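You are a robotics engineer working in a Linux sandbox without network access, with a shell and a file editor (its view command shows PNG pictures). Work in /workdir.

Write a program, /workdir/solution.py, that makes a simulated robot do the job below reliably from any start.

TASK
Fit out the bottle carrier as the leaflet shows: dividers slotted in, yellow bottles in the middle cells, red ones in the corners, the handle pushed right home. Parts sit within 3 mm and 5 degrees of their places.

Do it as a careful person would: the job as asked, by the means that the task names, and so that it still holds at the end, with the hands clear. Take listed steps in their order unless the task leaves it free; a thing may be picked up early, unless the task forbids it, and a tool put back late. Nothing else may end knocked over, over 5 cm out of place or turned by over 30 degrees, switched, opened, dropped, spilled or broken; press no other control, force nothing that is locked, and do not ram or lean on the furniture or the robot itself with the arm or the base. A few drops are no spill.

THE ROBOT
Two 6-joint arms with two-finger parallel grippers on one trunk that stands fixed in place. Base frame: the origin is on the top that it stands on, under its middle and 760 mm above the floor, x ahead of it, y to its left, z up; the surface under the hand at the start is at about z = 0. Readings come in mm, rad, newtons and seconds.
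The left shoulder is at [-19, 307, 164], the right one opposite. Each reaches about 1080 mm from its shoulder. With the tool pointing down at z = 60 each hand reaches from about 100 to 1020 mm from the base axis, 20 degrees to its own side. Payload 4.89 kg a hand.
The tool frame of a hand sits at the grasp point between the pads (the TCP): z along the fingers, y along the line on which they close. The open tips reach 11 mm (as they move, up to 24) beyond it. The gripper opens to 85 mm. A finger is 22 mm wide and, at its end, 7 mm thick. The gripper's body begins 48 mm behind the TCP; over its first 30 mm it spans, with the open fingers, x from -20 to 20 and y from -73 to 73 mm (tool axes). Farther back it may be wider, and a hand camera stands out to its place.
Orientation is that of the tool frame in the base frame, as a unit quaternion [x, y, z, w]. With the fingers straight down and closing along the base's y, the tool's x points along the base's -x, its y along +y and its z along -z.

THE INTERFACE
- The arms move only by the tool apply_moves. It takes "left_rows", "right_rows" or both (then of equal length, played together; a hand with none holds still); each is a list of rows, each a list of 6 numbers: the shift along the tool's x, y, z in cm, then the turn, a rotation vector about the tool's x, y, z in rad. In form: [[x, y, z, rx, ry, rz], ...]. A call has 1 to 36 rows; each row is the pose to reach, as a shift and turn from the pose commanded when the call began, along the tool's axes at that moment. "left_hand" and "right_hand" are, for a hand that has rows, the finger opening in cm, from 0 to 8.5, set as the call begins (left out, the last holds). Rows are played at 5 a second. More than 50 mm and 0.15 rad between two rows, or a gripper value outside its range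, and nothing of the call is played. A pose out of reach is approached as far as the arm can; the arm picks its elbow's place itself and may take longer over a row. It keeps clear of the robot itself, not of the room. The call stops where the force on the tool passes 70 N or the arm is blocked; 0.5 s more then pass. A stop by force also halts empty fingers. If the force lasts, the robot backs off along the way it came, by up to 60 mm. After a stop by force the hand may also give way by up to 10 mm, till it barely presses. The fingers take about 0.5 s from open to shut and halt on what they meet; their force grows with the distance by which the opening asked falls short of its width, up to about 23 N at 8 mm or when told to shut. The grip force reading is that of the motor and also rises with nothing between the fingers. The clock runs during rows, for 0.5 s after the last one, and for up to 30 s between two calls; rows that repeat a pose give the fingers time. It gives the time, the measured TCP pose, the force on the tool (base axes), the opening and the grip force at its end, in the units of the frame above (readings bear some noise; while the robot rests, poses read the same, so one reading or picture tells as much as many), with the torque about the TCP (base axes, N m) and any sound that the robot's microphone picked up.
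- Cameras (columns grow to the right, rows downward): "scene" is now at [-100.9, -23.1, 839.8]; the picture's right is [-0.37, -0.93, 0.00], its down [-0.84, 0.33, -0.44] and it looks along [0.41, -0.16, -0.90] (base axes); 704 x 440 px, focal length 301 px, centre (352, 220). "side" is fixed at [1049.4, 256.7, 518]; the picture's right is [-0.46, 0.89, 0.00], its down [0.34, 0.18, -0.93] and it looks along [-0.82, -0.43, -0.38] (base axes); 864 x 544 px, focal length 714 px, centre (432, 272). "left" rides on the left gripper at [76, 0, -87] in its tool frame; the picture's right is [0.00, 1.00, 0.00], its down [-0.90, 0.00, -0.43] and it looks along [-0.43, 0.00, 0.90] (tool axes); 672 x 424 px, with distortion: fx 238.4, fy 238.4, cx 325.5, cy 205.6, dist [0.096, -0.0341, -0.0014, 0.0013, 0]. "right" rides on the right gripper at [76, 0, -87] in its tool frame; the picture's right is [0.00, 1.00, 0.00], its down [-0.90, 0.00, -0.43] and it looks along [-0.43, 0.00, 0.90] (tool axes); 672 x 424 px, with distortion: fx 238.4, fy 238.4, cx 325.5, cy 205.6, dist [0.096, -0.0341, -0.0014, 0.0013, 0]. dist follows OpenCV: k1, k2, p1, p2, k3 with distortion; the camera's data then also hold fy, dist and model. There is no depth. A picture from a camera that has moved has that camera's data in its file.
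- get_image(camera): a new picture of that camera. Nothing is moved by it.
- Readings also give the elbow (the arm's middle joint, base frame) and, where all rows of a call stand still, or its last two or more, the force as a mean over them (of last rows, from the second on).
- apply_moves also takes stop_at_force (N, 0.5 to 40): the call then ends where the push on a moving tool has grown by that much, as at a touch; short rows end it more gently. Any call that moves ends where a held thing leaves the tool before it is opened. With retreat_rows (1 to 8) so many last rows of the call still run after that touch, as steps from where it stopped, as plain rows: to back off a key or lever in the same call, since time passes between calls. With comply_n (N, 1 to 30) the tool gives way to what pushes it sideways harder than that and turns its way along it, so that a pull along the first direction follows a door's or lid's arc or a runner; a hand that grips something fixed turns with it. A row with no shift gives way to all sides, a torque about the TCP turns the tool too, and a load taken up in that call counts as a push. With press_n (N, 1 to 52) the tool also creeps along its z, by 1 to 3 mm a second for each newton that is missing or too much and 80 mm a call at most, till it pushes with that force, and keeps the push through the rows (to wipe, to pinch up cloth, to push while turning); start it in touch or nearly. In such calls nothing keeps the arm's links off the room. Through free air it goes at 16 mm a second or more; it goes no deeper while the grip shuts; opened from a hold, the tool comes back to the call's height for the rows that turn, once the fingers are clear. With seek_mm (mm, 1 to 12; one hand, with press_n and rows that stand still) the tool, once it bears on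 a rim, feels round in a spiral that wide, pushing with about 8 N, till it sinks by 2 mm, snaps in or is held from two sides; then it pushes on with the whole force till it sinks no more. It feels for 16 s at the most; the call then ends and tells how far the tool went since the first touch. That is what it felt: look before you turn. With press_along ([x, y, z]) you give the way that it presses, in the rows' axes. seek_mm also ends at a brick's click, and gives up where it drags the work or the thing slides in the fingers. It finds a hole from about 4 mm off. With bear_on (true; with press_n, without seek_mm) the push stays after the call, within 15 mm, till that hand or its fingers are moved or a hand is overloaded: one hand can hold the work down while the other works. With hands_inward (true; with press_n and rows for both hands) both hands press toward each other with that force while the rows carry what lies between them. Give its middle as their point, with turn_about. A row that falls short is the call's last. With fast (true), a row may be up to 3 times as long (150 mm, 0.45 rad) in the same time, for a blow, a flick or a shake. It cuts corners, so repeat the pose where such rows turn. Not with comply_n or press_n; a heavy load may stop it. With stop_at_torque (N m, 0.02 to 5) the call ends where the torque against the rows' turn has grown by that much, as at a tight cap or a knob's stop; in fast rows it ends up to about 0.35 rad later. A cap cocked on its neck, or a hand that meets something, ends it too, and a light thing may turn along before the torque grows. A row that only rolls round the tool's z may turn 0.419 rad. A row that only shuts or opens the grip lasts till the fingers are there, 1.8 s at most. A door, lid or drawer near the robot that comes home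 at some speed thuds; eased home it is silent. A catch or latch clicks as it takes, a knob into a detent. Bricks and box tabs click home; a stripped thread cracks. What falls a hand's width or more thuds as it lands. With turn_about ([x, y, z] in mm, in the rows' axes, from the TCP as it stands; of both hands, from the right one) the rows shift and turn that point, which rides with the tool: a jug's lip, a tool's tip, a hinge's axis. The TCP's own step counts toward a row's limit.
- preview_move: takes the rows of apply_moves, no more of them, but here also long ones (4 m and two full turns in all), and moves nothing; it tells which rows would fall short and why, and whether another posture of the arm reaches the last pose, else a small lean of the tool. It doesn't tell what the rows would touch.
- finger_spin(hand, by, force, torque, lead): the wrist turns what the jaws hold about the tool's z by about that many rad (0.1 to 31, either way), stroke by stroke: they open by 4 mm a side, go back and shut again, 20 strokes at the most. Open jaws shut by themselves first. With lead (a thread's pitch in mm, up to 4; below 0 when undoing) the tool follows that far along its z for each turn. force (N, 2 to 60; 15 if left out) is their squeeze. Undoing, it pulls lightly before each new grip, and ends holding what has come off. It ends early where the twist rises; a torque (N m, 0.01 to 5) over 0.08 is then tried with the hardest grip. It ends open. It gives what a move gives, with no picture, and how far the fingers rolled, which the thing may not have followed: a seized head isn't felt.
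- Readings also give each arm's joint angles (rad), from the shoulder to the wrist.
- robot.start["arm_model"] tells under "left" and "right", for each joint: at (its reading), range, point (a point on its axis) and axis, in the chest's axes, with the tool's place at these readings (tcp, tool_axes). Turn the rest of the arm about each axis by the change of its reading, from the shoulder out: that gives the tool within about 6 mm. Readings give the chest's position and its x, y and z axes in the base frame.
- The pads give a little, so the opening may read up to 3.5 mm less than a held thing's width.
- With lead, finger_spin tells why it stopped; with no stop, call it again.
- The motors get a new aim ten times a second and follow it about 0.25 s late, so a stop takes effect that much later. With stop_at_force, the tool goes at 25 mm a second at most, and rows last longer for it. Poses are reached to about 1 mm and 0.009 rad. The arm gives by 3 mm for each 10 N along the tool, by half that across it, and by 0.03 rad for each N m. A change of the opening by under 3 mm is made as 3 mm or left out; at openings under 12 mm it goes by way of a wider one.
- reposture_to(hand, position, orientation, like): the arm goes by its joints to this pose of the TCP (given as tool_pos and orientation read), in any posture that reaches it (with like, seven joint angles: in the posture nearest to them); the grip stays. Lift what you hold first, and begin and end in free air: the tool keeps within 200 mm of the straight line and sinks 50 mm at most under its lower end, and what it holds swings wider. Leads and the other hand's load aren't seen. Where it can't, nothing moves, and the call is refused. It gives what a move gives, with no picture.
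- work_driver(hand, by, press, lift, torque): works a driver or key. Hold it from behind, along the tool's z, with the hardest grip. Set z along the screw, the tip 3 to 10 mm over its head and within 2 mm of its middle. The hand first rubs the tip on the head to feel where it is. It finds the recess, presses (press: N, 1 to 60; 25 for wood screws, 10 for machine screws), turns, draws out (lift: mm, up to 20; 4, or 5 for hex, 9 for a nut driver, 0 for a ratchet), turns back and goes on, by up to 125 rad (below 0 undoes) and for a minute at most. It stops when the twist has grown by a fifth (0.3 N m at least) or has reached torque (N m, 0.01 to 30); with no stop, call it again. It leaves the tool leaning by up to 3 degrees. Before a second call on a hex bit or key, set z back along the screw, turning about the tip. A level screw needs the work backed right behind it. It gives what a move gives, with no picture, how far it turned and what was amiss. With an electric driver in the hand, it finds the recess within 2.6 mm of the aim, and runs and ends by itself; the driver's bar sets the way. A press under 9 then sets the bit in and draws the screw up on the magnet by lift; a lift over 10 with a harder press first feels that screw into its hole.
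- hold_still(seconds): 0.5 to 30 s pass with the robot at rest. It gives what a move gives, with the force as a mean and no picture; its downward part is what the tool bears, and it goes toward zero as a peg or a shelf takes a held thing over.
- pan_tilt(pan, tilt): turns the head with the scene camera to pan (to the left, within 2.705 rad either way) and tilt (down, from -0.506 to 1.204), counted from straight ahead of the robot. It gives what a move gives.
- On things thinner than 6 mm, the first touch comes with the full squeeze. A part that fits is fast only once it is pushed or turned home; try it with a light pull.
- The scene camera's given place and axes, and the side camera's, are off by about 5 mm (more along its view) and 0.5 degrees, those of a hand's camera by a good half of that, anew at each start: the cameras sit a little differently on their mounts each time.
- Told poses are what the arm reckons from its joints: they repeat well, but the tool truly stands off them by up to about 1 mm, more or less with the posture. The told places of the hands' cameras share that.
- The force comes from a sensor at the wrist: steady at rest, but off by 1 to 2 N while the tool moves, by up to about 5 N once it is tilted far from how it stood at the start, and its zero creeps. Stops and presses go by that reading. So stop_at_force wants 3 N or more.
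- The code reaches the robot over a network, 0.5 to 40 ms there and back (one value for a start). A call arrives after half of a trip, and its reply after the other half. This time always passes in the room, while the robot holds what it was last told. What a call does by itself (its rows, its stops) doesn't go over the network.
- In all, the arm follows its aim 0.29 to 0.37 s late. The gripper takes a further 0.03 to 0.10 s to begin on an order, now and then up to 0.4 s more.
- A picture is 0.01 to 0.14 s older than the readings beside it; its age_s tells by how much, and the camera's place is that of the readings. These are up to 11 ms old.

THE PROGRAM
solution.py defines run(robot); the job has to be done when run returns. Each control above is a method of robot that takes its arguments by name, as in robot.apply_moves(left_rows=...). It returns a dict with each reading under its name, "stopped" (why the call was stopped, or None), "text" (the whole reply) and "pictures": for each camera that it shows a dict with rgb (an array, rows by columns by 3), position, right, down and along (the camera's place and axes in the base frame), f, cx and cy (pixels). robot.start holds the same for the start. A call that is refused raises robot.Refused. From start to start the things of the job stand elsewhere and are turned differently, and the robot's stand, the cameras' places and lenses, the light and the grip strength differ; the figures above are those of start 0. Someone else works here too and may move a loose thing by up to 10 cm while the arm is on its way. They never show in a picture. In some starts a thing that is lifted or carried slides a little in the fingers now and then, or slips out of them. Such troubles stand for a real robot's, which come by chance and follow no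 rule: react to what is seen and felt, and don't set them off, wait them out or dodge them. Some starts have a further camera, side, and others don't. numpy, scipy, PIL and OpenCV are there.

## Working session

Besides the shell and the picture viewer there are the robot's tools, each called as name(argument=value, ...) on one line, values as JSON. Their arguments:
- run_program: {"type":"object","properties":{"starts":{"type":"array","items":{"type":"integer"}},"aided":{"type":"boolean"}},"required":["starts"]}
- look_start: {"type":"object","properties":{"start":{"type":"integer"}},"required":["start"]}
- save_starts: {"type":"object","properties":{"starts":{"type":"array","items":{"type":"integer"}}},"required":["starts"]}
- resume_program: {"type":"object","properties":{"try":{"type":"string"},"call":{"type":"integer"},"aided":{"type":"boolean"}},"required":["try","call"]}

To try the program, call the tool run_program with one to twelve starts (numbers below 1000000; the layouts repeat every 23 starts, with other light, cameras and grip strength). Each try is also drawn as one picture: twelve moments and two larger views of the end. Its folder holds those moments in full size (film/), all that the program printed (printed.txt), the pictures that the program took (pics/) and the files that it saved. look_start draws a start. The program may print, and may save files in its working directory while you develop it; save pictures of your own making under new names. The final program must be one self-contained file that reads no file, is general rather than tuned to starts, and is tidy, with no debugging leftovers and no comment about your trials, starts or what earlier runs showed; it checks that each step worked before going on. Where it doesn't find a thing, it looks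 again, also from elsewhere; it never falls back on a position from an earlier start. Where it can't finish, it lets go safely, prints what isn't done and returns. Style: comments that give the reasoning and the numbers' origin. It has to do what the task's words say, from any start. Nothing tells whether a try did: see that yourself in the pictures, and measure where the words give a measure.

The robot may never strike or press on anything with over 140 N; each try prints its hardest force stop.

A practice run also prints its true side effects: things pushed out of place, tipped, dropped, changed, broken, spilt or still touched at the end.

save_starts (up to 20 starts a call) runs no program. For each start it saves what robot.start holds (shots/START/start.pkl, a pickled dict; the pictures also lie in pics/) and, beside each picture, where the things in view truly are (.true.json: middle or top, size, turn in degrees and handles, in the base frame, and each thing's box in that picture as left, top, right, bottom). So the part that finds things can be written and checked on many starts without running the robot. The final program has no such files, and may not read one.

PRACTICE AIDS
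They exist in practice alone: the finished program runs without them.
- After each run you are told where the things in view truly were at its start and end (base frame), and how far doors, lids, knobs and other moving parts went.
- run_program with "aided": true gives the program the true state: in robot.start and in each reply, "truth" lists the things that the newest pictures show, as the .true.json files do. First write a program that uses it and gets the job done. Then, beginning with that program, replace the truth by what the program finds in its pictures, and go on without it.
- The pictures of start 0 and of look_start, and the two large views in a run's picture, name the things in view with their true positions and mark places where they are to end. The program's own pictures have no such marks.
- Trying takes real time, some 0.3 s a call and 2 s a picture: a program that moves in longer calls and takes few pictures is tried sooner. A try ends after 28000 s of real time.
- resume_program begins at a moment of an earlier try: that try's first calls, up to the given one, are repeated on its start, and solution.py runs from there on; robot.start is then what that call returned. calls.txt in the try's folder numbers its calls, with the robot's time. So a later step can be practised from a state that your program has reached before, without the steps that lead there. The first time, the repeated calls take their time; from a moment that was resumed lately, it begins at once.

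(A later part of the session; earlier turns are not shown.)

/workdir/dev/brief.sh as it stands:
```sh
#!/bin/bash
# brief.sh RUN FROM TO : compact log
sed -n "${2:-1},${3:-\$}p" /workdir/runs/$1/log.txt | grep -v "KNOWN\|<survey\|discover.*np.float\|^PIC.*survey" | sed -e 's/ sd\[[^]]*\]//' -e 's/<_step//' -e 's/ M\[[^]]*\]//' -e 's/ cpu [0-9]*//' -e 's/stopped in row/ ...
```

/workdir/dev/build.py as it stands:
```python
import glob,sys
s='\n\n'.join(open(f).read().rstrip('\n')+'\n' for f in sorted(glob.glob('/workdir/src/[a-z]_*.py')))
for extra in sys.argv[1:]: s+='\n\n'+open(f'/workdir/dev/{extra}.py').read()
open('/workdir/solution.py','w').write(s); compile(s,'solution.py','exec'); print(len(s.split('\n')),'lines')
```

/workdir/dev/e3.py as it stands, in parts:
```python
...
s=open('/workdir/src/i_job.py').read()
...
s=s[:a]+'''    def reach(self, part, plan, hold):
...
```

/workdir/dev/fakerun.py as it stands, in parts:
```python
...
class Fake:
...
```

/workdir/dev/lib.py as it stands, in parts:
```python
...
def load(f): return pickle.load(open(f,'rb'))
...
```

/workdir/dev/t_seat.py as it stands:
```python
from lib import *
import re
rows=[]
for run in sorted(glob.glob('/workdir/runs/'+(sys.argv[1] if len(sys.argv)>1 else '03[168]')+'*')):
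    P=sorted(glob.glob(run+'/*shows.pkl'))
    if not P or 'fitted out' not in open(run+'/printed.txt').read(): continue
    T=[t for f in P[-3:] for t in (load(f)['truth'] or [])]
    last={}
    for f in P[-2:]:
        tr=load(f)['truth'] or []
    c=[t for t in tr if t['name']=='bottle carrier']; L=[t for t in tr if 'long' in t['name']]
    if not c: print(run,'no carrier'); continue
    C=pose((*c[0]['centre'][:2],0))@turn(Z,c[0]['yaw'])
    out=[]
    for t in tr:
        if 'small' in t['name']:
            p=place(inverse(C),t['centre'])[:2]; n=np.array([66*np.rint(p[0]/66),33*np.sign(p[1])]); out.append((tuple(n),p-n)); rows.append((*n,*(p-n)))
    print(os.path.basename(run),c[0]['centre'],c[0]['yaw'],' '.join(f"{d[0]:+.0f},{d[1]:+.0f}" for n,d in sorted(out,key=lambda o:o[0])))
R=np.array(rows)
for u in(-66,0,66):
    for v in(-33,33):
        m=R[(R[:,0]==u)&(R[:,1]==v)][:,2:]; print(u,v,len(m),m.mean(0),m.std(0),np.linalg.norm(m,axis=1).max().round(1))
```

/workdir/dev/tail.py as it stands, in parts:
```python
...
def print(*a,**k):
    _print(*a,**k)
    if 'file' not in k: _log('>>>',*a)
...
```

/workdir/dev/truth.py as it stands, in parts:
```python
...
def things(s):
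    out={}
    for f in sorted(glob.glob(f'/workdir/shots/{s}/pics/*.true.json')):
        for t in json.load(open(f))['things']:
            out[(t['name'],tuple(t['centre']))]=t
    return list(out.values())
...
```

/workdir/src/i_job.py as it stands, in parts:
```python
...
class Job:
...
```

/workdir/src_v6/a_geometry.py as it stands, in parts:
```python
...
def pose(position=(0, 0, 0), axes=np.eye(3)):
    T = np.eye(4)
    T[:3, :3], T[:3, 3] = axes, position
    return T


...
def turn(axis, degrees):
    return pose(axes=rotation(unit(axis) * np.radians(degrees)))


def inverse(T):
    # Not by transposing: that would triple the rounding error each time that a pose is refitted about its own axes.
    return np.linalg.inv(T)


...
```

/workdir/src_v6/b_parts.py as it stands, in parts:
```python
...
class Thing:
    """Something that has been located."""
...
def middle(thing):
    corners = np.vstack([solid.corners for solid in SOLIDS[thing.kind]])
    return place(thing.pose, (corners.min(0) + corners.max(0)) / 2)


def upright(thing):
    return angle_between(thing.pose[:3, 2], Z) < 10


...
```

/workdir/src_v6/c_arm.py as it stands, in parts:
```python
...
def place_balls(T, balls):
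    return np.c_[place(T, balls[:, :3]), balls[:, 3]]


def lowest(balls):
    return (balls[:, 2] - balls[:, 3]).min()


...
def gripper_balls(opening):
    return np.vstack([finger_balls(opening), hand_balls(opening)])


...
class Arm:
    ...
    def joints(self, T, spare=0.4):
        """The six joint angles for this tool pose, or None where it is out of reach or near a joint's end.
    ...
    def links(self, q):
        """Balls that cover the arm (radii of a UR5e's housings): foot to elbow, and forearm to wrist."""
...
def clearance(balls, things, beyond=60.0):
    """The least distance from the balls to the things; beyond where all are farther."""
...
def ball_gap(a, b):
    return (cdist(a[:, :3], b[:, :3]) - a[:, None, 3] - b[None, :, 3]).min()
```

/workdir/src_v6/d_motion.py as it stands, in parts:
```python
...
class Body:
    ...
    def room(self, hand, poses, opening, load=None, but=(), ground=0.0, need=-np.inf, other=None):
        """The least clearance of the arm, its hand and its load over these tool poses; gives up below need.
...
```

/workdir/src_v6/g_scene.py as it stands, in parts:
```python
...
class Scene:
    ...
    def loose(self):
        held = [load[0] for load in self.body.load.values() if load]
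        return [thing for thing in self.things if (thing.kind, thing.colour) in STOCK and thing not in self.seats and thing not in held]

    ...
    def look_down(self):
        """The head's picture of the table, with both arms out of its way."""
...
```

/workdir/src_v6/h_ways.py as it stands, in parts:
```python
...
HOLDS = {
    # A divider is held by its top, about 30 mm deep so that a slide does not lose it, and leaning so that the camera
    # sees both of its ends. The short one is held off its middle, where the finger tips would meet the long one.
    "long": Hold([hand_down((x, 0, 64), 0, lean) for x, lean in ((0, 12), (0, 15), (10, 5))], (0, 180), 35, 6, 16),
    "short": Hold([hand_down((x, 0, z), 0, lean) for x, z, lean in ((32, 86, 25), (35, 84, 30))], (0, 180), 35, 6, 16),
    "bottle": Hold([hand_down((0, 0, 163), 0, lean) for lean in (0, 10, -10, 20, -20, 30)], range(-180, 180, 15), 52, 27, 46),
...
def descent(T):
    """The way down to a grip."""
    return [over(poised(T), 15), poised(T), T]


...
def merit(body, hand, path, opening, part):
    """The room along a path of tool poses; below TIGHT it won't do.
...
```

```bash
cd /workdir/dev; cat fakerun.py; cat fake.py | head -70; cat resume.py; ls ../runs/042_start102 | tail -20
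```

```text
import sys,time,io,contextlib,numpy as np
sys.path.insert(0,'/workdir/dev')
import lib,types,truth,pickle
from lib import *
class Fake:
    class Refused(Exception): pass
    def __init__(s,n):
        s.start=pickle.load(open(f'/workdir/shots/{n}/start.pkl','rb')); s.now=dict(s.start); s.now['text']=''; s.now['stopped']=None
        s.b=Body(s); s.T={h:s.b.tool(h) for h in HANDS}; s.t=0; s.calls=0; s.n=n; s.w=10
    def set(s,h,T,q=None):
        s.T[h]=T; q=s.b.arms[h].joints(T) if q is None else q; assert q is not None
        s.now=dict(s.now); s.now[h+'_tool_pos']=T[:3,3].round(1).tolist(); s.now[h+'_orientation']=Rotation.from_matrix(T[:3,:3]).as_quat().tolist(); s.now[h+'_joint angles']=np.insert(q,2,0).tolist(); s.now['t']=round(s.t,1)
    def apply_moves(s,**a):
        h='left' if 'left_rows' in a else 'right'; rows=a[h+'_rows']; assert 1<=len(rows)<=36
        P=np.eye(4); s.calls+=1
        for r in rows:
            Q=pose(np.array(r[:3])*10,rotation(r[3:])); d,g=gap(P,Q); assert d<=50 and g<=8.59,(d,g); P=Q
            s.t+=max(.2,d/25 if 'stop_at_force' in a else 0)
        s.t+=.5; s.set(h,s.T[h]@P)
        if h+'_hand' in a: assert 0<=a[h+'_hand']<=8.5; s.now[h+'_width']=a[h+'_hand']*10 or s.w
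        return s.now
    def reposture_to(s,hand,position,orientation,like): s.set(hand,pose(position,Rotation.from_quat(orientation).as_matrix()),np.delete(like,2)); return s.now
    def pan_tilt(s,**a): return s.now
LOG=[]
def survey(self,first=False):
    r=self.body.robot
    if not first: raise Stuck('resurvey')
    T=truth.things(r.n); th=true_things(T)
    for t in th:
        if t.kind=='bottle' and t.t['tilt']>45: t.pose=pose(t.t['centre'])@turn(Z,{6:-72,15:49}[r.n%23])@shift(-82.5)@ON_SIDE
    if not any(t.kind=='carrier' for t in th): th.append(Thing('carrier',pose((225,{228:-117,278:-67,328:-17}[[int(t['centre'][1]) for t in T if 'carafe' in t['name']][0]],0))@turn(Z,-90)))
    self.look_down(); self.things+=th; self.carrier=[t for t in th if t.kind=='carrier'][0]; self.move_carrier(self.carrier.pose)
    for hand in('right','left'):
        a=len(self.look_from(hand,[hand_down(self.carrier.pose[:3,3]+290*Z,SIDE[hand]*yaw,10) for yaw in (0,90,-90)])),len(self.look_from(hand,self.lookouts(hand,False)))
        if a!=(3,2): LOG.append(('views',hand,a))
def look(self,camera):
    for hand,load in self.body.load.items():
        if load: load[0].pose=self.body.tool(hand)@inverse(load[1])
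Scene.survey=survey; Scene.look=look; Scene.follow=lambda *a,**k:True
class F:
    def __init__(s,views,thing,*a,**k): s.thing=thing; s.pose=thing.pose; s.support=1 if thing.kind!='handle' or len(a)<3 or abs(thing.pose[1,3]-(a[2][1,3]+101-BALANCED))<3 else .9; s.count=199
lib.Fit=F; lib.shows_colour=lambda *a:True
_shut=Job.shut
def shut(self,part,plan,hold): self.body.robot.w=hold.width; _shut(self,part,plan,hold)
Job.shut=shut
_press=Job.press
def press(self,*a): r=_press(self,*a); return r if r is None else 0
Job.press=press
_move=Job.move
def move(self,hand,*p,**k):
    if k.get('step')==2: assert self.body.legs(hand,self.body.aim[hand],[T@self.body.load[hand][1] for T in p],1,2); return 'touched'
    return _move(self,hand,*p,**k)
Job.move=move
_go=Body.go
def go(self,hand,*g,**k):
    if k.get('step')==3: return 'touched'
    return _go(self,hand,*g,**k)
Body.go=go
_lf=Scene.look_from
def lf(self,hand,poses):
    r=_lf(self,hand,poses)
    if len(r)!=len(poses): LOG.append(f'LOOK{len(r)}/{len(poses)}')
    return r
Scene.look_from=lf
_ch=lib.choose
def ch(body,hands,part,*a,**k):
    r=_ch(body,hands,part,*a,**k); LOG.append(f"{part.kind[0]}{r[1].hand[0].upper() if r[1] else ''}{r[0]:.0f}"+(f"/{angle_between((part.pose@r[1].hold)[:3,2],-Z):.0f}" if r[1] else '')); return r
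lib.choose=ch
if __name__=='__main__':
  for n in map(int,sys.argv[1:]):
    f=Fake(n); t=time.time(); o=io.StringIO(); LOG.clear()
    with contextlib.redirect_stdout(o): run(f)
    print(n,'t',round(f.t),'calls',f.calls,'cpu',round(time.time()-t),*LOG,o.getvalue().replace('\n',' | '),flush=True)
"""Kinematic stand-in for the robot: checks row limits and planning without physics."""
import pickle,sys,time,numpy as np
sys.path.insert(0,'/workdir/dev'); sys.path.insert(0,'/workdir')
import truth
import solution as S
class Fake:
    class Refused(Exception): pass
    def __init__(s,n):
        s.start=pickle.load(open(f'/workdir/shots/{n}/start.pkl','rb')); s.start['truth']=truth.things(n); s.now=dict(s.start); s.now['text']=''; s.now['stopped']=None
        s.b=S.Body(s); s.T={h:s.b.tool(h) for h in S.HANDS}; s.t=0; s.calls=0
    def set(s,h,T):
        s.T[h]=T; q=s.b.arms[h].joints(T); assert q is not None
        s.now=dict(s.now); s.now[h+'_tool_pos']=T[:3,3].round(1).tolist(); s.now[h+'_orientation']=S.Rotation.from_matrix(T[:3,:3]).as_quat().tolist(); s.now[h+'_joint angles']=np.insert(q,2,0).tolist(); s.now['t']=round(s.t,1)
    def apply_moves(s,**a):
        h='left' if 'left_rows' in a else 'right'; rows=a[h+'_rows']; assert 1<=len(rows)<=36
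        P=np.eye(4); s.calls+=1
        for r in rows:
            Q=S.pose(np.array(r[:3])*10,S.rotation(r[3:])); d,g=S.gap(P,Q); assert d<=50 and g<=8.59,(d,g); P=Q
            s.t+=max(.2,d/25 if 'stop_at_force' in a else 0)
        s.t+=.5; s.set(h,s.T[h]@P)
        if h+'_hand' in a: s.now[h+'_width']=a[h+'_hand']*10 or 10
        return s.now
    def reposture_to(s,hand,position,orientation,like): s.set(hand,S.pose(position,S.Rotation.from_quat(orientation).as_matrix())); return s.now
    def pan_tilt(s,**a): return s.now
"""python resume.py RUN PIC script : builds solution.py = src + tail + state of that picture + dev/script.py (defines trial(job))."""
import sys,glob,pickle,base64,subprocess,numpy as np
run,pic,script=sys.argv[1],int(sys.argv[2]),sys.argv[3]
P=[pickle.load(open(f,'rb')) for f in sorted(glob.glob(f'/workdir/runs/{run}/[0-9]*.pkl'))[:pic]]
p=P[-1]; mounts={q['camera']:q['mount'].tolist() for q in P}
n=int(run.split('start')[1]); st=pickle.load(open(f'/workdir/shots/{n%23}/start.pkl','rb'))
state=dict(mounts=mounts,things=[(k,T.tolist(),c,s) for k,T,c,s in p['things']],load={h:(i,G.tolist()) for h,(i,G) in p['load'].items()},now=p['now'],arm_model=st['arm_model'])
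state['now']={k:v for k,v in state['now'].items() if k!='text'}
open('/workdir/dev/state.py','w').write(f'''_STATE={state!r}
def _run(robot):
    robot.start={{**_STATE['now'],'arm_model':_STATE['arm_model']}}
    job=Job(robot); s=job.scene; s.things.clear()
    for k,T,c,seated in _STATE['things']:
        t=Thing(k.replace('mast','fixtures'),np.array(T),c); s.things.append(t)
        if k=='carrier': s.carrier=t
        if seated: s.seats[t]=inverse(s.carrier.pose)@t.pose
    s.mounts.update({{k:np.array(v) for k,v in _STATE['mounts'].items()}})
    for h,(i,G) in _STATE['load'].items(): job.body.load[h]=(s.things[i],np.array(G)); job.origin=s.things[i].pose; job.hold=HOLDS[s.things[i].kind]
    trial(job)
''')
subprocess.run(['python','/workdir/dev/build.py','tail','state',script])
calls=[l.split() for l in open(f'/workdir/runs/{run}/calls.txt') if 'get_image' in l]; print('try',run,'call',calls[pic-1+len(calls)-len(glob.glob(f"/workdir/runs/{run}/[0-9]*.pkl"))][0])
160_survey.pkl
161_survey.pkl
162_survey.pkl
163_look_down.pkl
164_survey.pkl
165_survey.pkl
166_survey.pkl
167_survey.pkl
168_look_down.pkl
169_survey.pkl
170_survey.pkl
171_survey.pkl
172_survey.pkl
calls.txt
film
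film.png
log.txt
pics
printed.txt
solution.py
```

```bash
cd /workdir/dev; cat > t_c.py <<'E'
from fakerun import *
from fakerun import _ch
f=Fake(102); job=Job(f); job.scene.look_down(); b=job.body; s=job.scene
p=load(glob.glob('/workdir/runs/042_start102/118_*')[0]); s.things.clear()
for k,T,c,seated in p['things']:
    t=Thing(k,np.array(T),c); s.things.append(t)
    if k=='carrier': s.carrier=t
    if seated: s.seats[t]=inverse(s.carrier.pose)@t.pose
part=[t for t in s.loose() if t.kind=='bottle' and not upright(t)][0]; print(part.pose)
H=HOLDS['fallen bottle']; arm=b.arms['right']
for g in H.grips:
    out=[]
    for sp in H.spins:
        T=part.pose@turn(Z,sp)@g; path=descent(T)
        out.append((round(merit(b,'right',path,H.opening,part),1),[arm.joints(P,1) is not None for P in path],round(b.room('right',path,H.opening,but=[part]),1)))
    print(g[:3,3],*out)
E
python t_c.py
```

```text
[[  -0.      1.     -0.02  267.  ]
 [  -0.     -0.02   -1.   -528.62]
 [  -1.      0.      0.     27.84]
 [   0.      0.      0.      1.  ]]
[-6.93  0.   49.  ] (-inf, [True, True, True], np.float64(-67.7)) (-inf, [True, True, True], np.float64(-57.4)) (-inf, [True, True, True], np.float64(-51.0)) (-inf, [True, True, True], np.float64(-41.5)) (-inf, [True, True, True], np.float64(-37.7))
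[-6.93  0.   49.  ] (-inf, [True, True, True], np.float64(-67.7)) (-inf, [False, False, False], -inf) (-inf, [True, True, True], np.float64(-51.0)) (-inf, [True, True, True], np.float64(-41.5)) (-inf, [True, True, True], np.float64(-37.7))
[-6.93  0.   64.  ] (-inf, [True, True, True], np.float64(-68.5)) (-inf, [True, True, True], np.float64(-56.6)) (-inf, [True, True, True], np.float64(-53.2)) (-inf, [True, True, True], np.float64(-40.8)) (-inf, [True, True, True], np.float64(-40.3))
[-6.93  0.   64.  ] (-inf, [True, True, True], np.float64(-68.5)) (-inf, [False, False, False], -inf) (-inf, [True, True, True], np.float64(-53.2)) (-inf, [True, True, True], np.float64(-40.8)) (-inf, [True, True, True], np.float64(-40.3))
[-6.3   0.   64.93] (-inf, [True, True, True], np.float64(-69.0)) (-inf, [True, True, True], np.float64(-57.1)) (-inf, [True, True, True], np.float64(-58.4)) (-inf, [True, True, True], np.float64(-42.0)) (-inf, [True, True, True], np.float64(-47.2))
[-6.3   0.   64.93] (-inf, [True, True, True], np.float64(-69.0)) (-inf, [False, False, False], -inf) (-inf, [True, True, True], np.float64(-58.4)) (-inf, [True, True, True], np.float64(-42.0)) (-inf, [True, True, True], np.float64(-47.2))
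[-7.25  0.   78.38] (-inf, [True, True, True], np.float64(-68.3)) (-inf, [True, True, True], np.float64(-55.8)) (-inf, [True, True, True], np.float64(-51.8)) (-inf, [True, True, True], np.float64(-43.0)) (-inf, [True, True, True], np.float64(-38.2))
[-7.25  0.   78.38] (-inf, [True, True, True], np.float64(-68.3)) (-inf, [False, False, False], -inf) (-inf, [True, True, True], np.float64(-51.8)) (-inf, [True, True, True], np.float64(-43.0)) (-inf, [True, True, True], np.float64(-38.2))
```

```bash
cd /workdir/dev; cat >> t_c.py <<'E'
def parts(hand,T,op):
    q=b.arms[hand].joints(T); inner,outer=b.arms[hand].links(q); own=place_balls(T,gripper_balls(op)); front=np.vstack([outer,own])
    print(q,T[:3,2],'outer',[(t.kind,round(clearance(outer,[t]))) for t in s.things if clearance(outer,[t])<30],'own',[(t.kind,middle(t).round(),round(clearance(own,[t]))) for t in s.things if clearance(own,[t])<20],'self',ball_gap(inner,own).round(),'low',lowest(front).round())
for g in H.grips[:2]:
    for sp in (0,22,-22):
        for P in descent(part.pose@turn(Z,sp)@g): parts('right',P,68)
E
python t_c.py | tail -18
```

```text
[-1.34 -0.39  2.04  1.14  1.45  0.22] [ 0.01  0.5  -0.87] outer [] own [] self 138.0 low 249.0
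[-1.34 -0.2   2.41  1.7   1.45  0.22] [ 0.01  0.5  -0.87] outer [] own [] self 108.0 low 71.0
[-1.34 -0.06  2.49  1.91  1.45  0.22] [ 0.01  0.5  -0.87] outer [] own [('bottle', array([ 266., -611.,   28.]), 5)] self 98.0 low 16.0
[-1.69 -0.52  2.13  1.03  1.29 -0.29] [ 0.33  0.49 -0.8 ] outer [] own [] self 84.0 low 236.0
[-1.69 -0.33  2.53  1.62  1.29 -0.29] [ 0.33  0.49 -0.8 ] outer [] own [] self 46.0 low 53.0
[-1.61 -0.15  2.6   1.89  1.25 -0.22] [ 0.33  0.49 -0.8 ] outer [] own [('bottle', array([ 266., -611.,   28.]), 5)] self 48.0 low 2.0
[-1.07 -0.18  1.9   1.09  1.61  0.63] [-0.32  0.51 -0.8 ] outer [] own [] self 179.0 low 236.0
[-1.07  0.02  2.24  1.62  1.61  0.63] [-0.32  0.51 -0.8 ] outer [] own [] self 165.0 low 53.0
[-1.12  0.1   2.34  1.8   1.63  0.59] [-0.32  0.51 -0.8 ] outer [] own [('bottle', array([ 266., -611.,   28.]), 5)] self 154.0 low 2.0
[-1.34 -0.39  2.04  1.14  1.45 -2.92] [ 0.01  0.5  -0.87] outer [] own [] self 138.0 low 249.0
[-1.34 -0.2   2.41  1.7   1.45 -2.92] [ 0.01  0.5  -0.87] outer [] own [] self 130.0 low 71.0
[-1.34 -0.06  2.49  1.91  1.45 -2.92] [ 0.01  0.5  -0.87] outer [] own [('bottle', array([ 266., -611.,   28.]), 5)] self 132.0 low 16.0
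[-1.69 -0.52  2.13  1.03  1.29  2.85] [ 0.33  0.49 -0.8 ] outer [] own [] self 84.0 low 236.0
[-1.69 -0.33  2.53  1.62  1.29  2.85] [ 0.33  0.49 -0.8 ] outer [] own [] self 72.0 low 53.0
[-1.61 -0.15  2.6   1.89  1.25  2.92] [ 0.33  0.49 -0.8 ] outer [] own [('bottle', array([ 266., -611.,   28.]), 5)] self 86.0 low 2.0
[-1.07 -0.18  1.9   1.09  1.61 -2.51] [-0.32  0.51 -0.8 ] outer [] own [] self 179.0 low 236.0
[-1.07  0.02  2.24  1.62  1.61 -2.51] [-0.32  0.51 -0.8 ] outer [] own [] self 165.0 low 53.0
[-1.12  0.1   2.34  1.8   1.63 -2.55] [-0.32  0.51 -0.8 ] outer [] own [('bottle', array([ 266., -611.,   28.]), 5)] self 157.0 low 2.0
```

```bash
cd /workdir/dev; python fakerun.py 102 | cut -c1-250; python t_seat.py 042; python build.py tail
```

```text
102 t 566 calls 155 cpu 12 lL11/12 sL9/30 sL9/30 bR11/20 bR12/0 bR12/0 bR12/0 bR9/20 bR10/20 hL3/13 hL12/0 The carrier is fitted out. | 
042_start103 [225.0, -16.0, 110.0] -90.0 +1,+0 +0,-1 +2,-1 +0,+0 +0,+0 +0,-1
042_start104 [225.0, -16.0, 110.0] -89.0 -1,+1 -0,+0 +0,+1 +4,-0 -1,-0 -1,-0
042_start105 [225.0, -116.0, 110.0] -90.0 +0,-2 +0,-1 +1,+0 +0,+0 +1,+0 +1,+0
042_start106 [225.0, -18.0, 110.0] -90.0 +0,-1 +0,+0 -1,-1 -2,+0 +0,+0 -1,-1
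042_start108 [225.0, -66.0, 110.0] -90.0 +2,+0 +1,+0 +1,+0 +0,+0 +1,+1 +0,+0
042_start109 [225.0, -116.0, 110.0] -90.0 -1,+2 +0,+2 +0,+0 +1,+0 -1,+0 +0,+0
042_start98 [225.0, -114.0, 110.0] -90.0 +0,+0 +2,-1 +0,+0 +0,+0 -0,+0 +0,+0
-66 -33 7 [0.2  0.02] [0.93 1.22] 2.2
-66 33 7 [ 0.37 -0.12] [0.78 0.99] 2.2
0 -33 7 [ 0.49 -0.14] [0.89 0.64] 2.2
0 33 7 [ 0.37 -0.01] [1.55 0.02] 3.6
66 -33 7 [0.06 0.12] [0.69 0.36] 1.4
66 33 7 [-0.2 -0.3] [0.73 0.44] 1.4
1996 lines
```

run_program(starts=[102,110,112,115,116,117,118,119], aided=true)

```text
start 102: the program ran to its end; ended at 687 s after 254 calls; force stops 0; side effects: none; picture: runs/043_start102/film.png
truly, at the start (base frame, mm): long divider middle [375.0, 175.0, 52.0], turned -88.0 degrees; short divider middle [251.0, 181.0, 60.0], turned 2.0 degrees; short divider middle [254.0, 91.0, 60.0], turned 2.0 degrees; carrier handle middle [148.0, 167.0, 31.0], turned -178.0 degrees; small red bottle middle [317.0, -387.0, 97.0], turned -107.0 degrees; small yellow bottle middle [317.0, -475.0, 97.0], turned -90.0 degrees; small red bottle middle [317.0, -300.0, 97.0], turned -74.0 degrees; small red bottle middle [223.0, -475.0, 97.0], turned -107.0 degrees; small yellow bottle middle [223.0, -299.0, 97.0], turned -90.0 degrees; small red bottle middle [223.0, -387.0, 97.0], turned -73.0 degrees; bottle carrier leaflet middle [556.0, -490.0, 133.0], turned -91.0 degrees; bottle board middle [270.0, -387.0, 7.0], turned -90.0 degrees; glass middle [592.0, 77.0, 45.0], turned -169.0 degrees; bottle carrier middle [225.0, -117.0, 110.0], turned -90.0 degrees; water carafe middle [610.0, 228.0, 105.0], turned -180.0 degrees
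truly, at the end (base frame, mm): long divider middle [225.0, -117.0, 46.0], turned -90.0 degrees; short divider middle [225.0, -84.0, 54.0], turned 0.0 degrees; short divider middle [225.0, -150.0, 54.0], turned 0.0 degrees; carrier handle middle [225.0, -120.0, 199.0], turned -180.0 degrees; small red bottle middle [259.0, -183.0, 91.0], turned -62.0 degrees; small yellow bottle middle [192.0, -117.0, 91.0], turned -30.0 degrees; small red bottle middle [192.0, -184.0, 91.0], turned -59.0 degrees; small red bottle middle [192.0, -52.0, 91.0], turned 163.0 degrees; small yellow bottle middle [258.0, -117.0, 91.0], turned -60.0 degrees; small red bottle middle [258.0, -51.0, 91.0], turned -118.0 degrees
The carrier is fitted out.

start 110: the program ran to its end; ended at 677 s after 256 calls; force stops 0; side effects: none; picture: runs/043_start110/film.png
truly, at the start (base frame, mm): long divider middle [398.0, 238.0, 52.0], turned -93.0 degrees; short divider middle [275.0, 253.0, 60.0], turned -3.0 degrees; short divider middle [271.0, 163.0, 60.0], turned -3.0 degrees; carrier handle middle [171.0, 247.0, 31.0], turned 177.0 degrees; small red bottle middle [316.0, -292.0, 97.0], turned -106.0 degrees; small yellow bottle middle [316.0, -380.0, 97.0], turned -90.0 degrees; small red bottle middle [298.0, -198.0, 97.0], turned -95.0 degrees; small red bottle middle [222.0, -381.0, 97.0], turned -107.0 degrees; small yellow bottle middle [221.0, -205.0, 97.0], turned -90.0 degrees; small red bottle middle [222.0, -293.0, 97.0], turned -73.0 degrees; bottle carrier leaflet middle [555.0, -374.0, 133.0], turned -89.0 degrees; glass middle [581.0, 210.0, 45.0], turned -178.0 degrees; water carafe middle [610.0, 328.0, 105.0], turned -180.0 degrees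; bottle board middle [269.0, -292.0, 7.0], turned -90.0 degrees
truly, at the end (base frame, mm): long divider middle [225.0, -17.0, 46.0], turned -90.0 degrees; short divider middle [226.0, -49.0, 54.0], turned 0.0 degrees; short divider middle [225.0, 16.0, 54.0], turned 0.0 degrees; carrier handle middle [226.0, -20.0, 199.0], turned -180.0 degrees; small red bottle middle [192.0, -83.0, 91.0], turned -78.0 degrees; small yellow bottle middle [193.0, -16.0, 91.0], turned -33.0 degrees; small red bottle middle [259.0, -82.0, 91.0], turned -80.0 degrees; small red bottle middle [193.0, 49.0, 91.0], turned 164.0 degrees; small yellow bottle middle [259.0, -16.0, 91.0], turned -75.0 degrees; small red bottle middle [258.0, 50.0, 91.0], turned -28.0 degrees
The carrier is fitted out.

start 112: the program ran to its end; ended at 719 s after 274 calls; force stops 0; side effects: none; picture: runs/043_start112/film.png
truly, at the start (base frame, mm): long divider middle [385.0, 146.0, 52.0], turned -92.0 degrees; short divider middle [263.0, 161.0, 60.0], turned -2.0 degrees; short divider middle [259.0, 71.0, 60.0], turned -2.0 degrees; carrier handle middle [159.0, 154.0, 31.0], turned 178.0 degrees; small red bottle middle [311.0, -397.0, 97.0], turned -104.0 degrees; small yellow bottle middle [315.0, -485.0, 97.0], turned -87.0 degrees; small red bottle middle [307.0, -310.0, 97.0], turned -71.0 degrees; small red bottle middle [222.0, -490.0, 97.0], turned -104.0 degrees; small yellow bottle middle [213.0, -314.0, 97.0], turned -87.0 degrees; small red bottle middle [217.0, -402.0, 97.0], turned -70.0 degrees; bottle carrier middle [225.0, -117.0, 110.0], turned -90.0 degrees; bottle board middle [264.0, -400.0, 7.0], turned -87.0 degrees; glass middle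 [574.0, 112.0, 45.0], turned -171.0 degrees; divider board middle [280.0, 150.0, 19.0], turned -92.0 degrees; water carafe middle [610.0, 228.0, 105.0], turned 180.0 degrees
truly, at the end (base frame, mm): long divider middle [225.0, -117.0, 46.0], turned -90.0 degrees; short divider middle [225.0, -150.0, 54.0], turned 0.0 degrees; short divider middle [225.0, -84.0, 54.0], turned 0.0 degrees; carrier handle middle [225.0, -119.0, 199.0], turned -180.0 degrees; small red bottle middle [192.0, -182.0, 91.0], turned -59.0 degrees; small yellow bottle middle [191.0, -117.0, 91.0], turned -26.0 degrees; small red bottle middle [259.0, -182.0, 91.0], turned -41.0 degrees; small red bottle middle [192.0, -50.0, 91.0], turned 166.0 degrees; small yellow bottle middle [257.0, -116.0, 91.0], turned -45.0 degrees; small red bottle middle [258.0, -51.0, 91.0], turned -143.0 degrees
The long divider: it slipped from the fingers. Looking again.
The carrier is fitted out.

start 115: the program ran to its end; ended at 684 s after 257 calls; force stops 0; side effects: none; picture: runs/043_start115/film.png
truly, at the start (base frame, mm): long divider middle [392.0, 163.0, 52.0], turned -90.0 degrees; short divider middle [269.0, 174.0, 60.0], turned 0.0 degrees; short divider middle [269.0, 84.0, 60.0], turned 0.0 degrees; carrier handle middle [166.0, 163.0, 31.0], turned 180.0 degrees; small red bottle middle [317.0, -387.0, 97.0], turned -107.0 degrees; small yellow bottle middle [317.0, -475.0, 97.0], turned -90.0 degrees; small red bottle middle [317.0, -297.0, 97.0], turned -74.0 degrees; small red bottle middle [209.0, -504.0, 97.0], turned -30.0 degrees; small yellow bottle middle [223.0, -299.0, 97.0], turned -90.0 degrees; small red bottle middle [223.0, -387.0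, 97.0], turned -73.0 degrees; bottle board middle [270.0, -387.0, 7.0], turned -90.0 degrees; bottle carrier middle [225.0, -117.0, 110.0], turned -90.0 degrees; bottle carrier leaflet middle [546.0, -437.0, 133.0], turned -89.0 degrees; glass middle [614.0, 113.0, 45.0], turned -180.0 degrees; water carafe middle [610.0, 228.0, 105.0], turned -180.0 degrees
truly, at the end (base frame, mm): long divider middle [225.0, -117.0, 46.0], turned -90.0 degrees; short divider middle [226.0, -150.0, 54.0], turned 0.0 degrees; short divider middle [225.0, -84.0, 54.0], turned 0.0 degrees; carrier handle middle [225.0, -120.0, 199.0], turned 180.0 degrees; small red bottle middle [192.0, -182.0, 91.0], turned -62.0 degrees; small yellow bottle middle [192.0, -116.0, 91.0], turned -30.0 degrees; small red bottle middle [258.0, -183.0, 91.0], turned -44.0 degrees; small red bottle middle [259.0, -50.0, 91.0], turned -46.0 degrees; small yellow bottle middle [258.0, -117.0, 91.0], turned -60.0 degrees; small red bottle middle [193.0, -51.0, 91.0], turned -163.0 degrees
The carrier is fitted out.

start 116: the program ran to its end; ended at 670 s after 258 calls; force stops 0; side effects: none; picture: runs/043_start116/film.png
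truly, at the start (base frame, mm): long divider middle [375.0, 225.0, 52.0], turned -87.0 degrees; short divider middle [252.0, 228.0, 60.0], turned 3.0 degrees; short divider middle [257.0, 139.0, 60.0], turned 3.0 degrees; carrier handle middle [149.0, 212.0, 31.0], turned -177.0 degrees; small red bottle middle [311.0, -343.0, 97.0], turned -104.0 degrees; small yellow bottle middle [316.0, -431.0, 97.0], turned -87.0 degrees; small red bottle middle [306.0, -256.0, 97.0], turned -69.0 degrees; small red bottle middle [222.0, -437.0, 97.0], turned -104.0 degrees; small yellow bottle middle [212.0, -261.0, 97.0], turned -87.0 degrees; small red bottle middle [217.0, -349.0, 97.0], turned -70.0 degrees; glass middle [591.0, 160.0, 45.0], turned 171.0 degrees; water carafe middle [610.0, 278.0, 105.0], turned 180.0 degrees; bottle carrier leaflet middle [549.0, -395.0, 133.0], turned -91.0 degrees; bottle board middle [264.0, -346.0, 7.0], turned -87.0 degrees; divider board middle [271.0, 219.0, 19.0], turned -87.0 degrees; bottle carrier middle [225.0, -67.0, 110.0], turned -90.0 degrees
truly, at the end (base frame, mm): long divider middle [224.0, -65.0, 46.0], turned -90.0 degrees; short divider middle [225.0, -33.0, 54.0], turned 0.0 degrees; short divider middle [224.0, -98.0, 54.0], turned 0.0 degrees; carrier handle middle [224.0, -68.0, 199.0], turned -180.0 degrees; small red bottle middle [191.0, -132.0, 91.0], turned -59.0 degrees; small yellow bottle middle [191.0, -67.0, 91.0], turned -26.0 degrees; small red bottle middle [257.0, -131.0, 91.0], turned -40.0 degrees; small red bottle middle [191.0, 1.0, 91.0], turned 151.0 degrees; small yellow bottle middle [258.0, -65.0, 91.0], turned -56.0 degrees; small red bottle middle [257.0, 0.0, 91.0], turned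 -126.0 degrees
The carrier is fitted out.

start 117: the program ran to its end; ended at 654 s after 250 calls; force stops 0; side effects: none; picture: runs/043_start117/film.png
truly, at the start (base frame, mm): long divider middle [385.0, 176.0, 52.0], turned -86.0 degrees; short divider middle [262.0, 178.0, 60.0], turned 4.0 degrees; short divider middle [268.0, 88.0, 60.0], turned 4.0 degrees; carrier handle middle [159.0, 160.0, 31.0], turned -176.0 degrees; small red bottle middle [317.0, -387.0, 97.0], turned -107.0 degrees; small yellow bottle middle [341.0, -496.0, 97.0], turned -44.0 degrees; small red bottle middle [317.0, -300.0, 97.0], turned -74.0 degrees; small red bottle middle [223.0, -475.0, 97.0], turned -107.0 degrees; small yellow bottle middle [223.0, -299.0, 97.0], turned -90.0 degrees; small red bottle middle [223.0, -387.0, 97.0], turned -73.0 degrees; bottle carrier leaflet middle [550.0, -419.0, 133.0], turned -89.0 degrees; bottle board middle [270.0, -387.0, 7.0], turned -90.0 degrees; glass middle [583.0, 106.0, 45.0], turned -173.0 degrees; bottle carrier middle [225.0, -117.0, 110.0], turned -90.0 degrees; water carafe middle [610.0, 228.0, 105.0], turned -180.0 degrees; divider board middle [280.0, 169.0, 19.0], turned -86.0 degrees
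truly, at the end (base frame, mm): long divider middle [224.0, -116.0, 46.0], turned -90.0 degrees; short divider middle [225.0, -83.0, 54.0], turned 0.0 degrees; short divider middle [224.0, -149.0, 54.0], turned 0.0 degrees; carrier handle middle [224.0, -118.0, 199.0], turned 180.0 degrees; small red bottle middle [190.0, -181.0, 91.0], turned -63.0 degrees; small yellow bottle middle [193.0, -114.0, 91.0], turned 15.0 degrees; small red bottle middle [257.0, -182.0, 91.0], turned -44.0 degrees; small red bottle middle [191.0, -50.0, 91.0], turned 163.0 degrees; small yellow bottle middle [258.0, -117.0, 91.0], turned -60.0 degrees; small red bottle middle [256.0, -50.0, 91.0], turned -134.0 degrees
The carrier is fitted out.

start 118: the program ran to its end; ended at 666 s after 253 calls; force stops 0; side effects: none; picture: runs/043_start118/film.png
truly, at the start (base frame, mm): long divider middle [379.0, 182.0, 52.0], turned -84.0 degrees; short divider middle [256.0, 179.0, 60.0], turned 6.0 degrees; short divider middle [265.0, 90.0, 60.0], turned 6.0 degrees; carrier handle middle [154.0, 158.0, 31.0], turned -174.0 degrees; small red bottle middle [317.0, -387.0, 97.0], turned -107.0 degrees; small yellow bottle middle [313.0, -498.0, 97.0], turned 165.0 degrees; small red bottle middle [328.0, -287.0, 97.0], turned 82.0 degrees; small red bottle middle [223.0, -475.0, 97.0], turned -107.0 degrees; small yellow bottle middle [223.0, -299.0, 97.0], turned -90.0 degrees; small red bottle middle [223.0, -387.0, 97.0], turned -73.0 degrees; glass middle [569.0, 97.0, 45.0], turned 169.0 degrees; water carafe middle [610.0, 228.0, 105.0], turned 180.0 degrees; bottle board middle [270.0, -387.0, 7.0], turned -90.0 degrees; bottle carrier leaflet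 middle [541.0, -410.0, 133.0], turned -88.0 degrees; bottle carrier middle [225.0, -117.0, 110.0], turned -90.0 degrees
truly, at the end (base frame, mm): long divider middle [226.0, -116.0, 46.0], turned -89.0 degrees; short divider middle [226.0, -83.0, 54.0], turned 1.0 degrees; short divider middle [226.0, -149.0, 54.0], turned 1.0 degrees; carrier handle middle [226.0, -119.0, 199.0], turned -179.0 degrees; small red bottle middle [260.0, -181.0, 91.0], turned -62.0 degrees; small yellow bottle middle [193.0, -116.0, 91.0], turned -135.0 degrees; small red bottle middle [194.0, -182.0, 91.0], turned 97.0 degrees; small red bottle middle [258.0, -50.0, 91.0], turned -117.0 degrees; small yellow bottle middle [258.0, -116.0, 91.0], turned -59.0 degrees; small red bottle middle [192.0, -50.0, 91.0], turned -162.0 degrees
The carrier is fitted out.

start 119: the program ran to its end; ended at 672 s after 257 calls; force stops 0; side effects: none; picture: runs/043_start119/film.png
truly, at the start (base frame, mm): long divider middle [390.0, 150.0, 52.0], turned -90.0 degrees; short divider middle [267.0, 159.0, 60.0], turned 0.0 degrees; short divider middle [268.0, 69.0, 60.0], turned 0.0 degrees; carrier handle middle [164.0, 148.0, 31.0], turned -180.0 degrees; small red bottle middle [315.0, -401.0, 97.0], turned -109.0 degrees; small yellow bottle middle [311.0, -489.0, 97.0], turned -92.0 degrees; small red bottle middle [304.0, -310.0, 97.0], turned -106.0 degrees; small red bottle middle [218.0, -485.0, 97.0], turned -109.0 degrees; small yellow bottle middle [195.0, -316.0, 97.0], turned -175.0 degrees; small red bottle middle [221.0, -398.0, 97.0], turned -75.0 degrees; bottle carrier middle [225.0, -117.0, 110.0], turned -90.0 degrees; bottle board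 middle [268.0, -400.0, 7.0], turned -92.0 degrees; glass middle [580.0, 115.0, 45.0], turned 168.0 degrees; divider board middle [285.0, 149.0, 19.0], turned -90.0 degrees
truly, at the end (base frame, mm): long divider middle [226.0, -116.0, 46.0], turned -90.0 degrees; short divider middle [226.0, -148.0, 54.0], turned 0.0 degrees; short divider middle [225.0, -82.0, 54.0], turned 0.0 degrees; carrier handle middle [225.0, -118.0, 199.0], turned -180.0 degrees; small red bottle middle [193.0, -181.0, 91.0], turned -64.0 degrees; small yellow bottle middle [193.0, -113.0, 91.0], turned -32.0 degrees; small red bottle middle [259.0, -180.0, 91.0], turned -85.0 degrees; small red bottle middle [259.0, -49.0, 91.0], turned -121.0 degrees; small yellow bottle middle [258.0, -116.0, 91.0], turned -148.0 degrees; small red bottle middle [193.0, -51.0, 91.0], turned -166.0 degrees
The carrier is fitted out.
```

```bash
cd /workdir/dev; python t_seat.py 043; cat t_seat.py; grep -n "=== STEP" ../runs/043_start119/log.txt ../runs/042_start104/log.txt ../runs/043_start117/log.txt | grep yellow
```

```text
043_start102 [225.0, -117.0, 110.0] -90.0 +1,+0 +0,+0 +0,+0 +0,+0 +1,+0 +0,+1
043_start110 [225.0, -17.0, 110.0] -90.0 +0,+1 -1,+0 -1,+1 -1,+1 +0,+0 -1,+1
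043_start112 [225.0, -116.0, 110.0] -90.0 +0,+0 +1,+0 +1,-1 +0,-1 -0,+0 +0,+1
043_start115 [225.0, -117.0, 110.0] -90.0 +0,+1 -1,+1 -1,+0 +0,+0 -1,+0 +0,+0
043_start116 [224.0, -65.0, 110.0] -90.0 +0,+0 +1,+0 +2,+0 +0,+1 +1,+0 +0,+0
043_start117 [224.0, -116.0, 110.0] -90.0 +0,+0 +0,-1 -2,+2 +1,+1 -1,-1 +0,+0
043_start118 [226.0, -116.0, 110.0] -89.0 -1,+0 +1,+0 -1,+0 +1,-1 -1,-0 -0,-0
043_start119 [225.0, -116.0, 110.0] -90.0 +1,+1 -1,+1 -3,+1 +0,+0 -1,+1 -2,+1
-66 -33 8 [0.18 0.39] [0.51 0.47] 1.4
-66 33 8 [-0.05  0.14] [0.81 0.6 ] 1.4
0 -33 8 [-0.57  0.38] [1.49 0.86] 3.2
0 33 8 [0.07 0.12] [0.53 0.78] 1.4
66 -33 8 [-0.2  -0.02] [0.79 0.5 ] 1.4
66 33 8 [-0.43  0.48] [0.68 0.52] 2.2
from lib import *
import re
rows=[]
for run in sorted(glob.glob('/workdir/runs/'+(sys.argv[1] if len(sys.argv)>1 else '03[168]')+'*')):
    P=sorted(glob.glob(run+'/*shows.pkl'))
    if not P or 'fitted out' not in open(run+'/printed.txt').read(): continue
    T=[t for f in P[-3:] for t in (load(f)['truth'] or [])]
    last={}
    for f in P[-2:]:
        tr=load(f)['truth'] or []
    c=[t for t in tr if t['name']=='bottle carrier']; L=[t for t in tr if 'long' in t['name']]
    if not c: print(run,'no carrier'); continue
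    C=pose((*c[0]['centre'][:2],0))@turn(Z,c[0]['yaw'])
    out=[]
    for t in tr:
        if 'small' in t['name']:
            p=place(inverse(C),t['centre'])[:2]; n=np.array([66*np.rint(p[0]/66),33*np.sign(p[1])]); out.append((tuple(n),p-n)); rows.append((*n,*(p-n)))
    print(os.path.basename(run),c[0]['centre'],c[0]['yaw'],' '.join(f"{d[0]:+.0f},{d[1]:+.0f}" for n,d in sorted(out,key=lambda o:o[0])))
R=np.array(rows)
for u in(-66,0,66):
    for v in(-33,33):
        m=R[(R[:,0]==u)&(R[:,1]==v)][:,2:]; print(u,v,len(m),m.mean(0),m.std(0),np.linalg.norm(m,axis=1).max().round(1))
../runs/043_start119/log.txt:217:=== STEP ('bottle', 'yellow') [0.0, -33.0, 8.0]
../runs/043_start119/log.txt:283:=== STEP ('bottle', 'yellow') [0.0, 33.0, 8.0]
../runs/042_start104/log.txt:279:=== STEP ('bottle', 'yellow') [0.0, -33.0, 8.0]
../runs/042_start104/log.txt:336:=== STEP ('bottle', 'yellow') [0.0, 33.0, 8.0]
../runs/043_start117/log.txt:212:=== STEP ('bottle', 'yellow') [0.0, -33.0, 8.0]
../runs/043_start117/log.txt:274:=== STEP ('bottle', 'yellow') [0.0, 33.0, 8.0]
```

```bash
cd /workdir/dev; W=150 ./brief.sh 043_start119 217 283 | grep -v "fit$" | tail -32;  W=150 ./brief.sh 042_start104 336 395 | grep -v "fit$" | tail -32; W=150 ./brief.sh 043_start117 212 274 | grep -v "fit$" | tail -28
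```

```text
  r t292.1 n18 f p[311.6,-488.9,267.5] F[-0.8,-0.8,-0.9] w52.0 travel<reach<take 
PIC 030_review right review<reach<take
  r t295.2 n7 f8.0 p[311.7,-489.2,231.5] F[-1.0,-0.9,-0.9] w52.0 reach<take 
PIC 031_review right review<reach<take
  r t299.2 n8 f8.0 p[312.1,-489.6,175.8] F[-1.5,-0.6,-0.9] w52.0 reach<take 
  r t300.8 n4 f p[312.0,-489.4,176.0] F[-1.2,0.1,-0.8] w26.4 grip<shut<take 
  r t303.0 n8 f p[311.8,-489.5,226.2] F[-1.3,-0.8,-5.6] w26.4 take 
  r t309.6 n29 f p[341.9,-115.2,275.9] F[-0.1,0.1,-5.9] w26.4 travel<carry<arrive 
PIC 032_sight right sight<arrive
   f bottle s0.68 n60 [-0.3,-0.1,-0.8] ERR[-0.5,-0.7,-0.7] tilt 0/0.2 measure_load
  r t317.3 n10 f6 p[191.0,-114.8,276.2] F[0.8,0.4,-5.9] w26.4 leg<advance 
PIC 033_sight right sight<leg<advance
   f bottle s0.61 n61 [0.0,-0.2,-1.0] ERR[-0.3,-0.2,-2.4] tilt 0/0.2 measure_load
  r t320.8 n8 f6 p[191.1,-115.2,229.5] F[-0.1,0.2,-5.7] w26.4 leg<advance 
PIC 034_sight right sight<leg<advance
   f bottle s0.67 n67 [0.2,-0.1,-17.4] ERR[-0.2,0.6,-19.5] tilt 0/0.2 measure_load
  r t323.1 n4 f20.0 p[190.5,-117.9,259.7] F[-0.1,0.0,-6.2] w26.4 leg<advance 
  r t325.1 n7 f6 p[190.9,-117.8,246.1] F[-0.1,0.5,-5.6] w26.4 leg<advance 
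PIC 035_sight right sight<leg<advance
   f bottle s0.68 n60 [0.5,-0.1,16.7] ERR[-0.6,0.6,-3.1] tilt 0/0.2 measure_load
  r t326.8 n4 f20.0 p[193.7,-114.2,259.6] F[0.1,0.1,-6.1] w26.4 leg<advance 
  r t329.4 n7 f6 p[193.2,-114.2,230.2] F[0.1,0.1,-5.5] w26.4 leg<advance 
PIC 036_sight right sight<leg<advance
   f bottle s0.69 n61 [-0.7,0.1,0.5] ERR[0.0,-0.5,-2.6] tilt 0/0.2 measure_load
  r t333.4 n8 f12 p[193.3,-114.5,172.3] F[-0.2,0.0,-5.9] w26.4 leg<advance 
  r t335.0 n9 f8.0 p[192.7,-113.4,170.3] F[-0.1,0.1,-4.6] w26.4 leg<advance row 6: TOUCH
  r t336.6 n4 f p[192.7,-113.4,170.2] F[-0.1,-0.2,-1.6] w46.0 grip<release 
  r t338.6 n7 f p[192.6,-114.5,267.3] F[0.0,0.0,-2.2] w46.0 rise 
PIC 037_shows right shows<settle
   f bottle s0.77 n110 [0.9,1.7,0.6] ERR[0.4,-1.2,-0.1] tilt 0/0.0 shows
SETTLED True
=== STEP ('bottle','yellow') [0.0,33.0,8.0]
=== STEP ('bottle','yellow') [0.0,33.0,8.0]
CHOSE bottle [223.0,-198.0,96.0] 12.0 ('right',[0.0,0.0,163.0],'lean',0.0)
  r t387.0 n8 f p[222.2,-198.9,267.5] F[-0.4,-0.4,0.0] w52.4 travel<reach<take 
PIC 043_review right review<reach<take
  r t390.5 n7 f8.0 p[222.3,-199.5,231.0] F[-0.1,0.4,0.8] w52.4 reach<take 
PIC 044_review right review<reach<take
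  r t394.7 n8 f8.0 p[221.6,-199.2,176.2] F[-0.2,0.0,-0.1] w52.4 reach<take 
  r t396.3 n4 f p[221.6,-199.3,176.4] F[0.5,-0.3,0.3] w27.0 grip<shut<take 
  r t398.6 n8 f p[221.1,-199.2,226.5] F[-0.4,-0.3,-3.7] w27.0 take 
  r t405.7 n31 f p[344.1,-16.2,275.7] F[-0.3,0.0,-3.7] w26.2 travel<carry<arrive 
PIC 045_sight right sight<arrive
   f bottle s0.53 n149 [-4.4] ERR[-0.2,-0.2,-0.0] tilt 0/0.2 measure_load
   f bottle s0.59 n150 [-1.2,0.3,5.8,-0.1,0.7,-0.0] ERR[-0.3,0.3,-1.4] tilt 0/0.7 measure_load
  r t411.1 n8 f6 p[256.9,-16.9,280.0] F[-0.1,0.1,-4.0] w26.2 leg<advance 
PIC 046_sight right sight<leg<advance
   f bottle s0.53 n149 [-0.0] ERR[0.6,0.1,0.3] tilt 0/0.2 measure_load
   f bottle s0.59 n150 [-1.6,0.4,1.5,-0.1,0.7,-0.0] ERR[0.6,1.0,-1.3] tilt 0/0.7 measure_load
  r t414.9 n8 f6 p[257.0,-16.6,231.5] F[0.0,-0.1,-3.4] w26.2 leg<advance 
PIC 047_sight right sight<leg<advance
   f bottle s0.50 n146 [-0.2] ERR[-0.2,0.7,-0.5] tilt 0/0.3 measure_load
   f bottle s0.62 n150 [-2.3,0.5,2.2,-0.4,0.3,-0.0] ERR[0.3,2.7,-2.5] tilt 0/0.6 measure_load
  r t419.2 n8 f12 p[256.1,-19.2,177.2] F[0.1,-0.3,-3.6] w26.2 leg<advance 
  r t420.8 n9 f8.0 p[256.3,-19.3,175.4] F[0.0,-0.3,-2.2] w26.2 leg<advance row 6: TOUCH
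  r t422.5 n4 f p[256.3,-19.3,175.3] F[-0.1,-0.3,0.5] w46.0 grip<release 
  r t424.6 n7 f p[255.6,-18.9,267.8] F[-0.2,0.3,-0.1] w46.0 rise 
PIC 048_shows right shows<settle
   f bottle s0.80 n114 [-0.1,-2.8,-0.9] ERR[-0.2,0.0,-2.0] tilt 0/0.0 shows
SETTLED True
      discover fallen bottle 1 None
      discover fallen bottle 1 None
  r t288.6 n7 f8.0 p[339.8,-495.2,231.2] F[-0.2,1.4,-0.2] w52.0 reach<take 
PIC 031_review right review<reach<take
      discover bottle 1 (0.54,107,[341.0,-495.5,96.4])
      discover bottle 1 None
      discover fallen bottle 1 None
      discover fallen bottle 1 None
  r t295.1 n8 f8.0 p[340.7,-495.4,176.4] F[0.1,1.7,0.0] w52.0 reach<take 
  r t296.7 n4 f p[340.8,-495.3,175.5] F[0.2,1.5,-0.1] w26.8 grip<shut<take 
  r t298.9 n8 f p[341.0,-495.3,226.0] F[0.0,1.4,-4.7] w26.8 take 
  r t305.0 n27 f p[342.2,-117.6,276.0] F[0.1,1.1,-4.7] w26.8 travel<carry<arrive 
PIC 032_sight right sight<arrive
   f bottle s0.53 n76 [0.3,0.1,0.6] ERR[0.1,-0.2,-0.2] tilt 0/0.1 measure_load
  r t312.8 n10 f6 p[191.7,-114.8,274.9] F[-0.1,0.8,-4.0] w26.8 leg<advance 
PIC 033_sight right sight<leg<advance
   f bottle s0.61 n76 [0.3,0.2,-0.5] ERR[-0.7,0.9,-0.8] tilt 0/0.2 measure_load
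  r t316.3 n8 f6 p[192.1,-115.5,227.4] F[0.1,1.3,-4.3] w26.8 leg<advance 
PIC 034_sight right sight<leg<advance
   f bottle s0.61 n75 [0.1,-0.1,-0.1] ERR[-0.1,0.6,-0.4] tilt 0/0.3 measure_load
  r t320.3 n8 f12 p[192.5,-115.2,170.5] F[-0.1,1.2,-4.4] w26.8 leg<advance 
  r t321.8 n9 f8.0 p[192.8,-114.4,169.6] F[-0.1,1.5,-3.1] w26.8 leg<advance row 5: TOUCH
  r t323.4 n4 f p[191.9,-114.3,169.7] F[0.0,0.9,-0.4] w46.4 grip<release 
  r t325.4 n7 f p[191.6,-114.6,267.7] F[-0.1,1.3,-0.5] w46.4 rise 
PIC 035_shows right shows<settle
   f bottle s0.72 n108 [1.5,1.4,0.3] ERR[0.1,0.5,-0.1] tilt 0/0.0 shows
SETTLED True
=== STEP ('bottle','yellow') [0.0,33.0,8.0]
```

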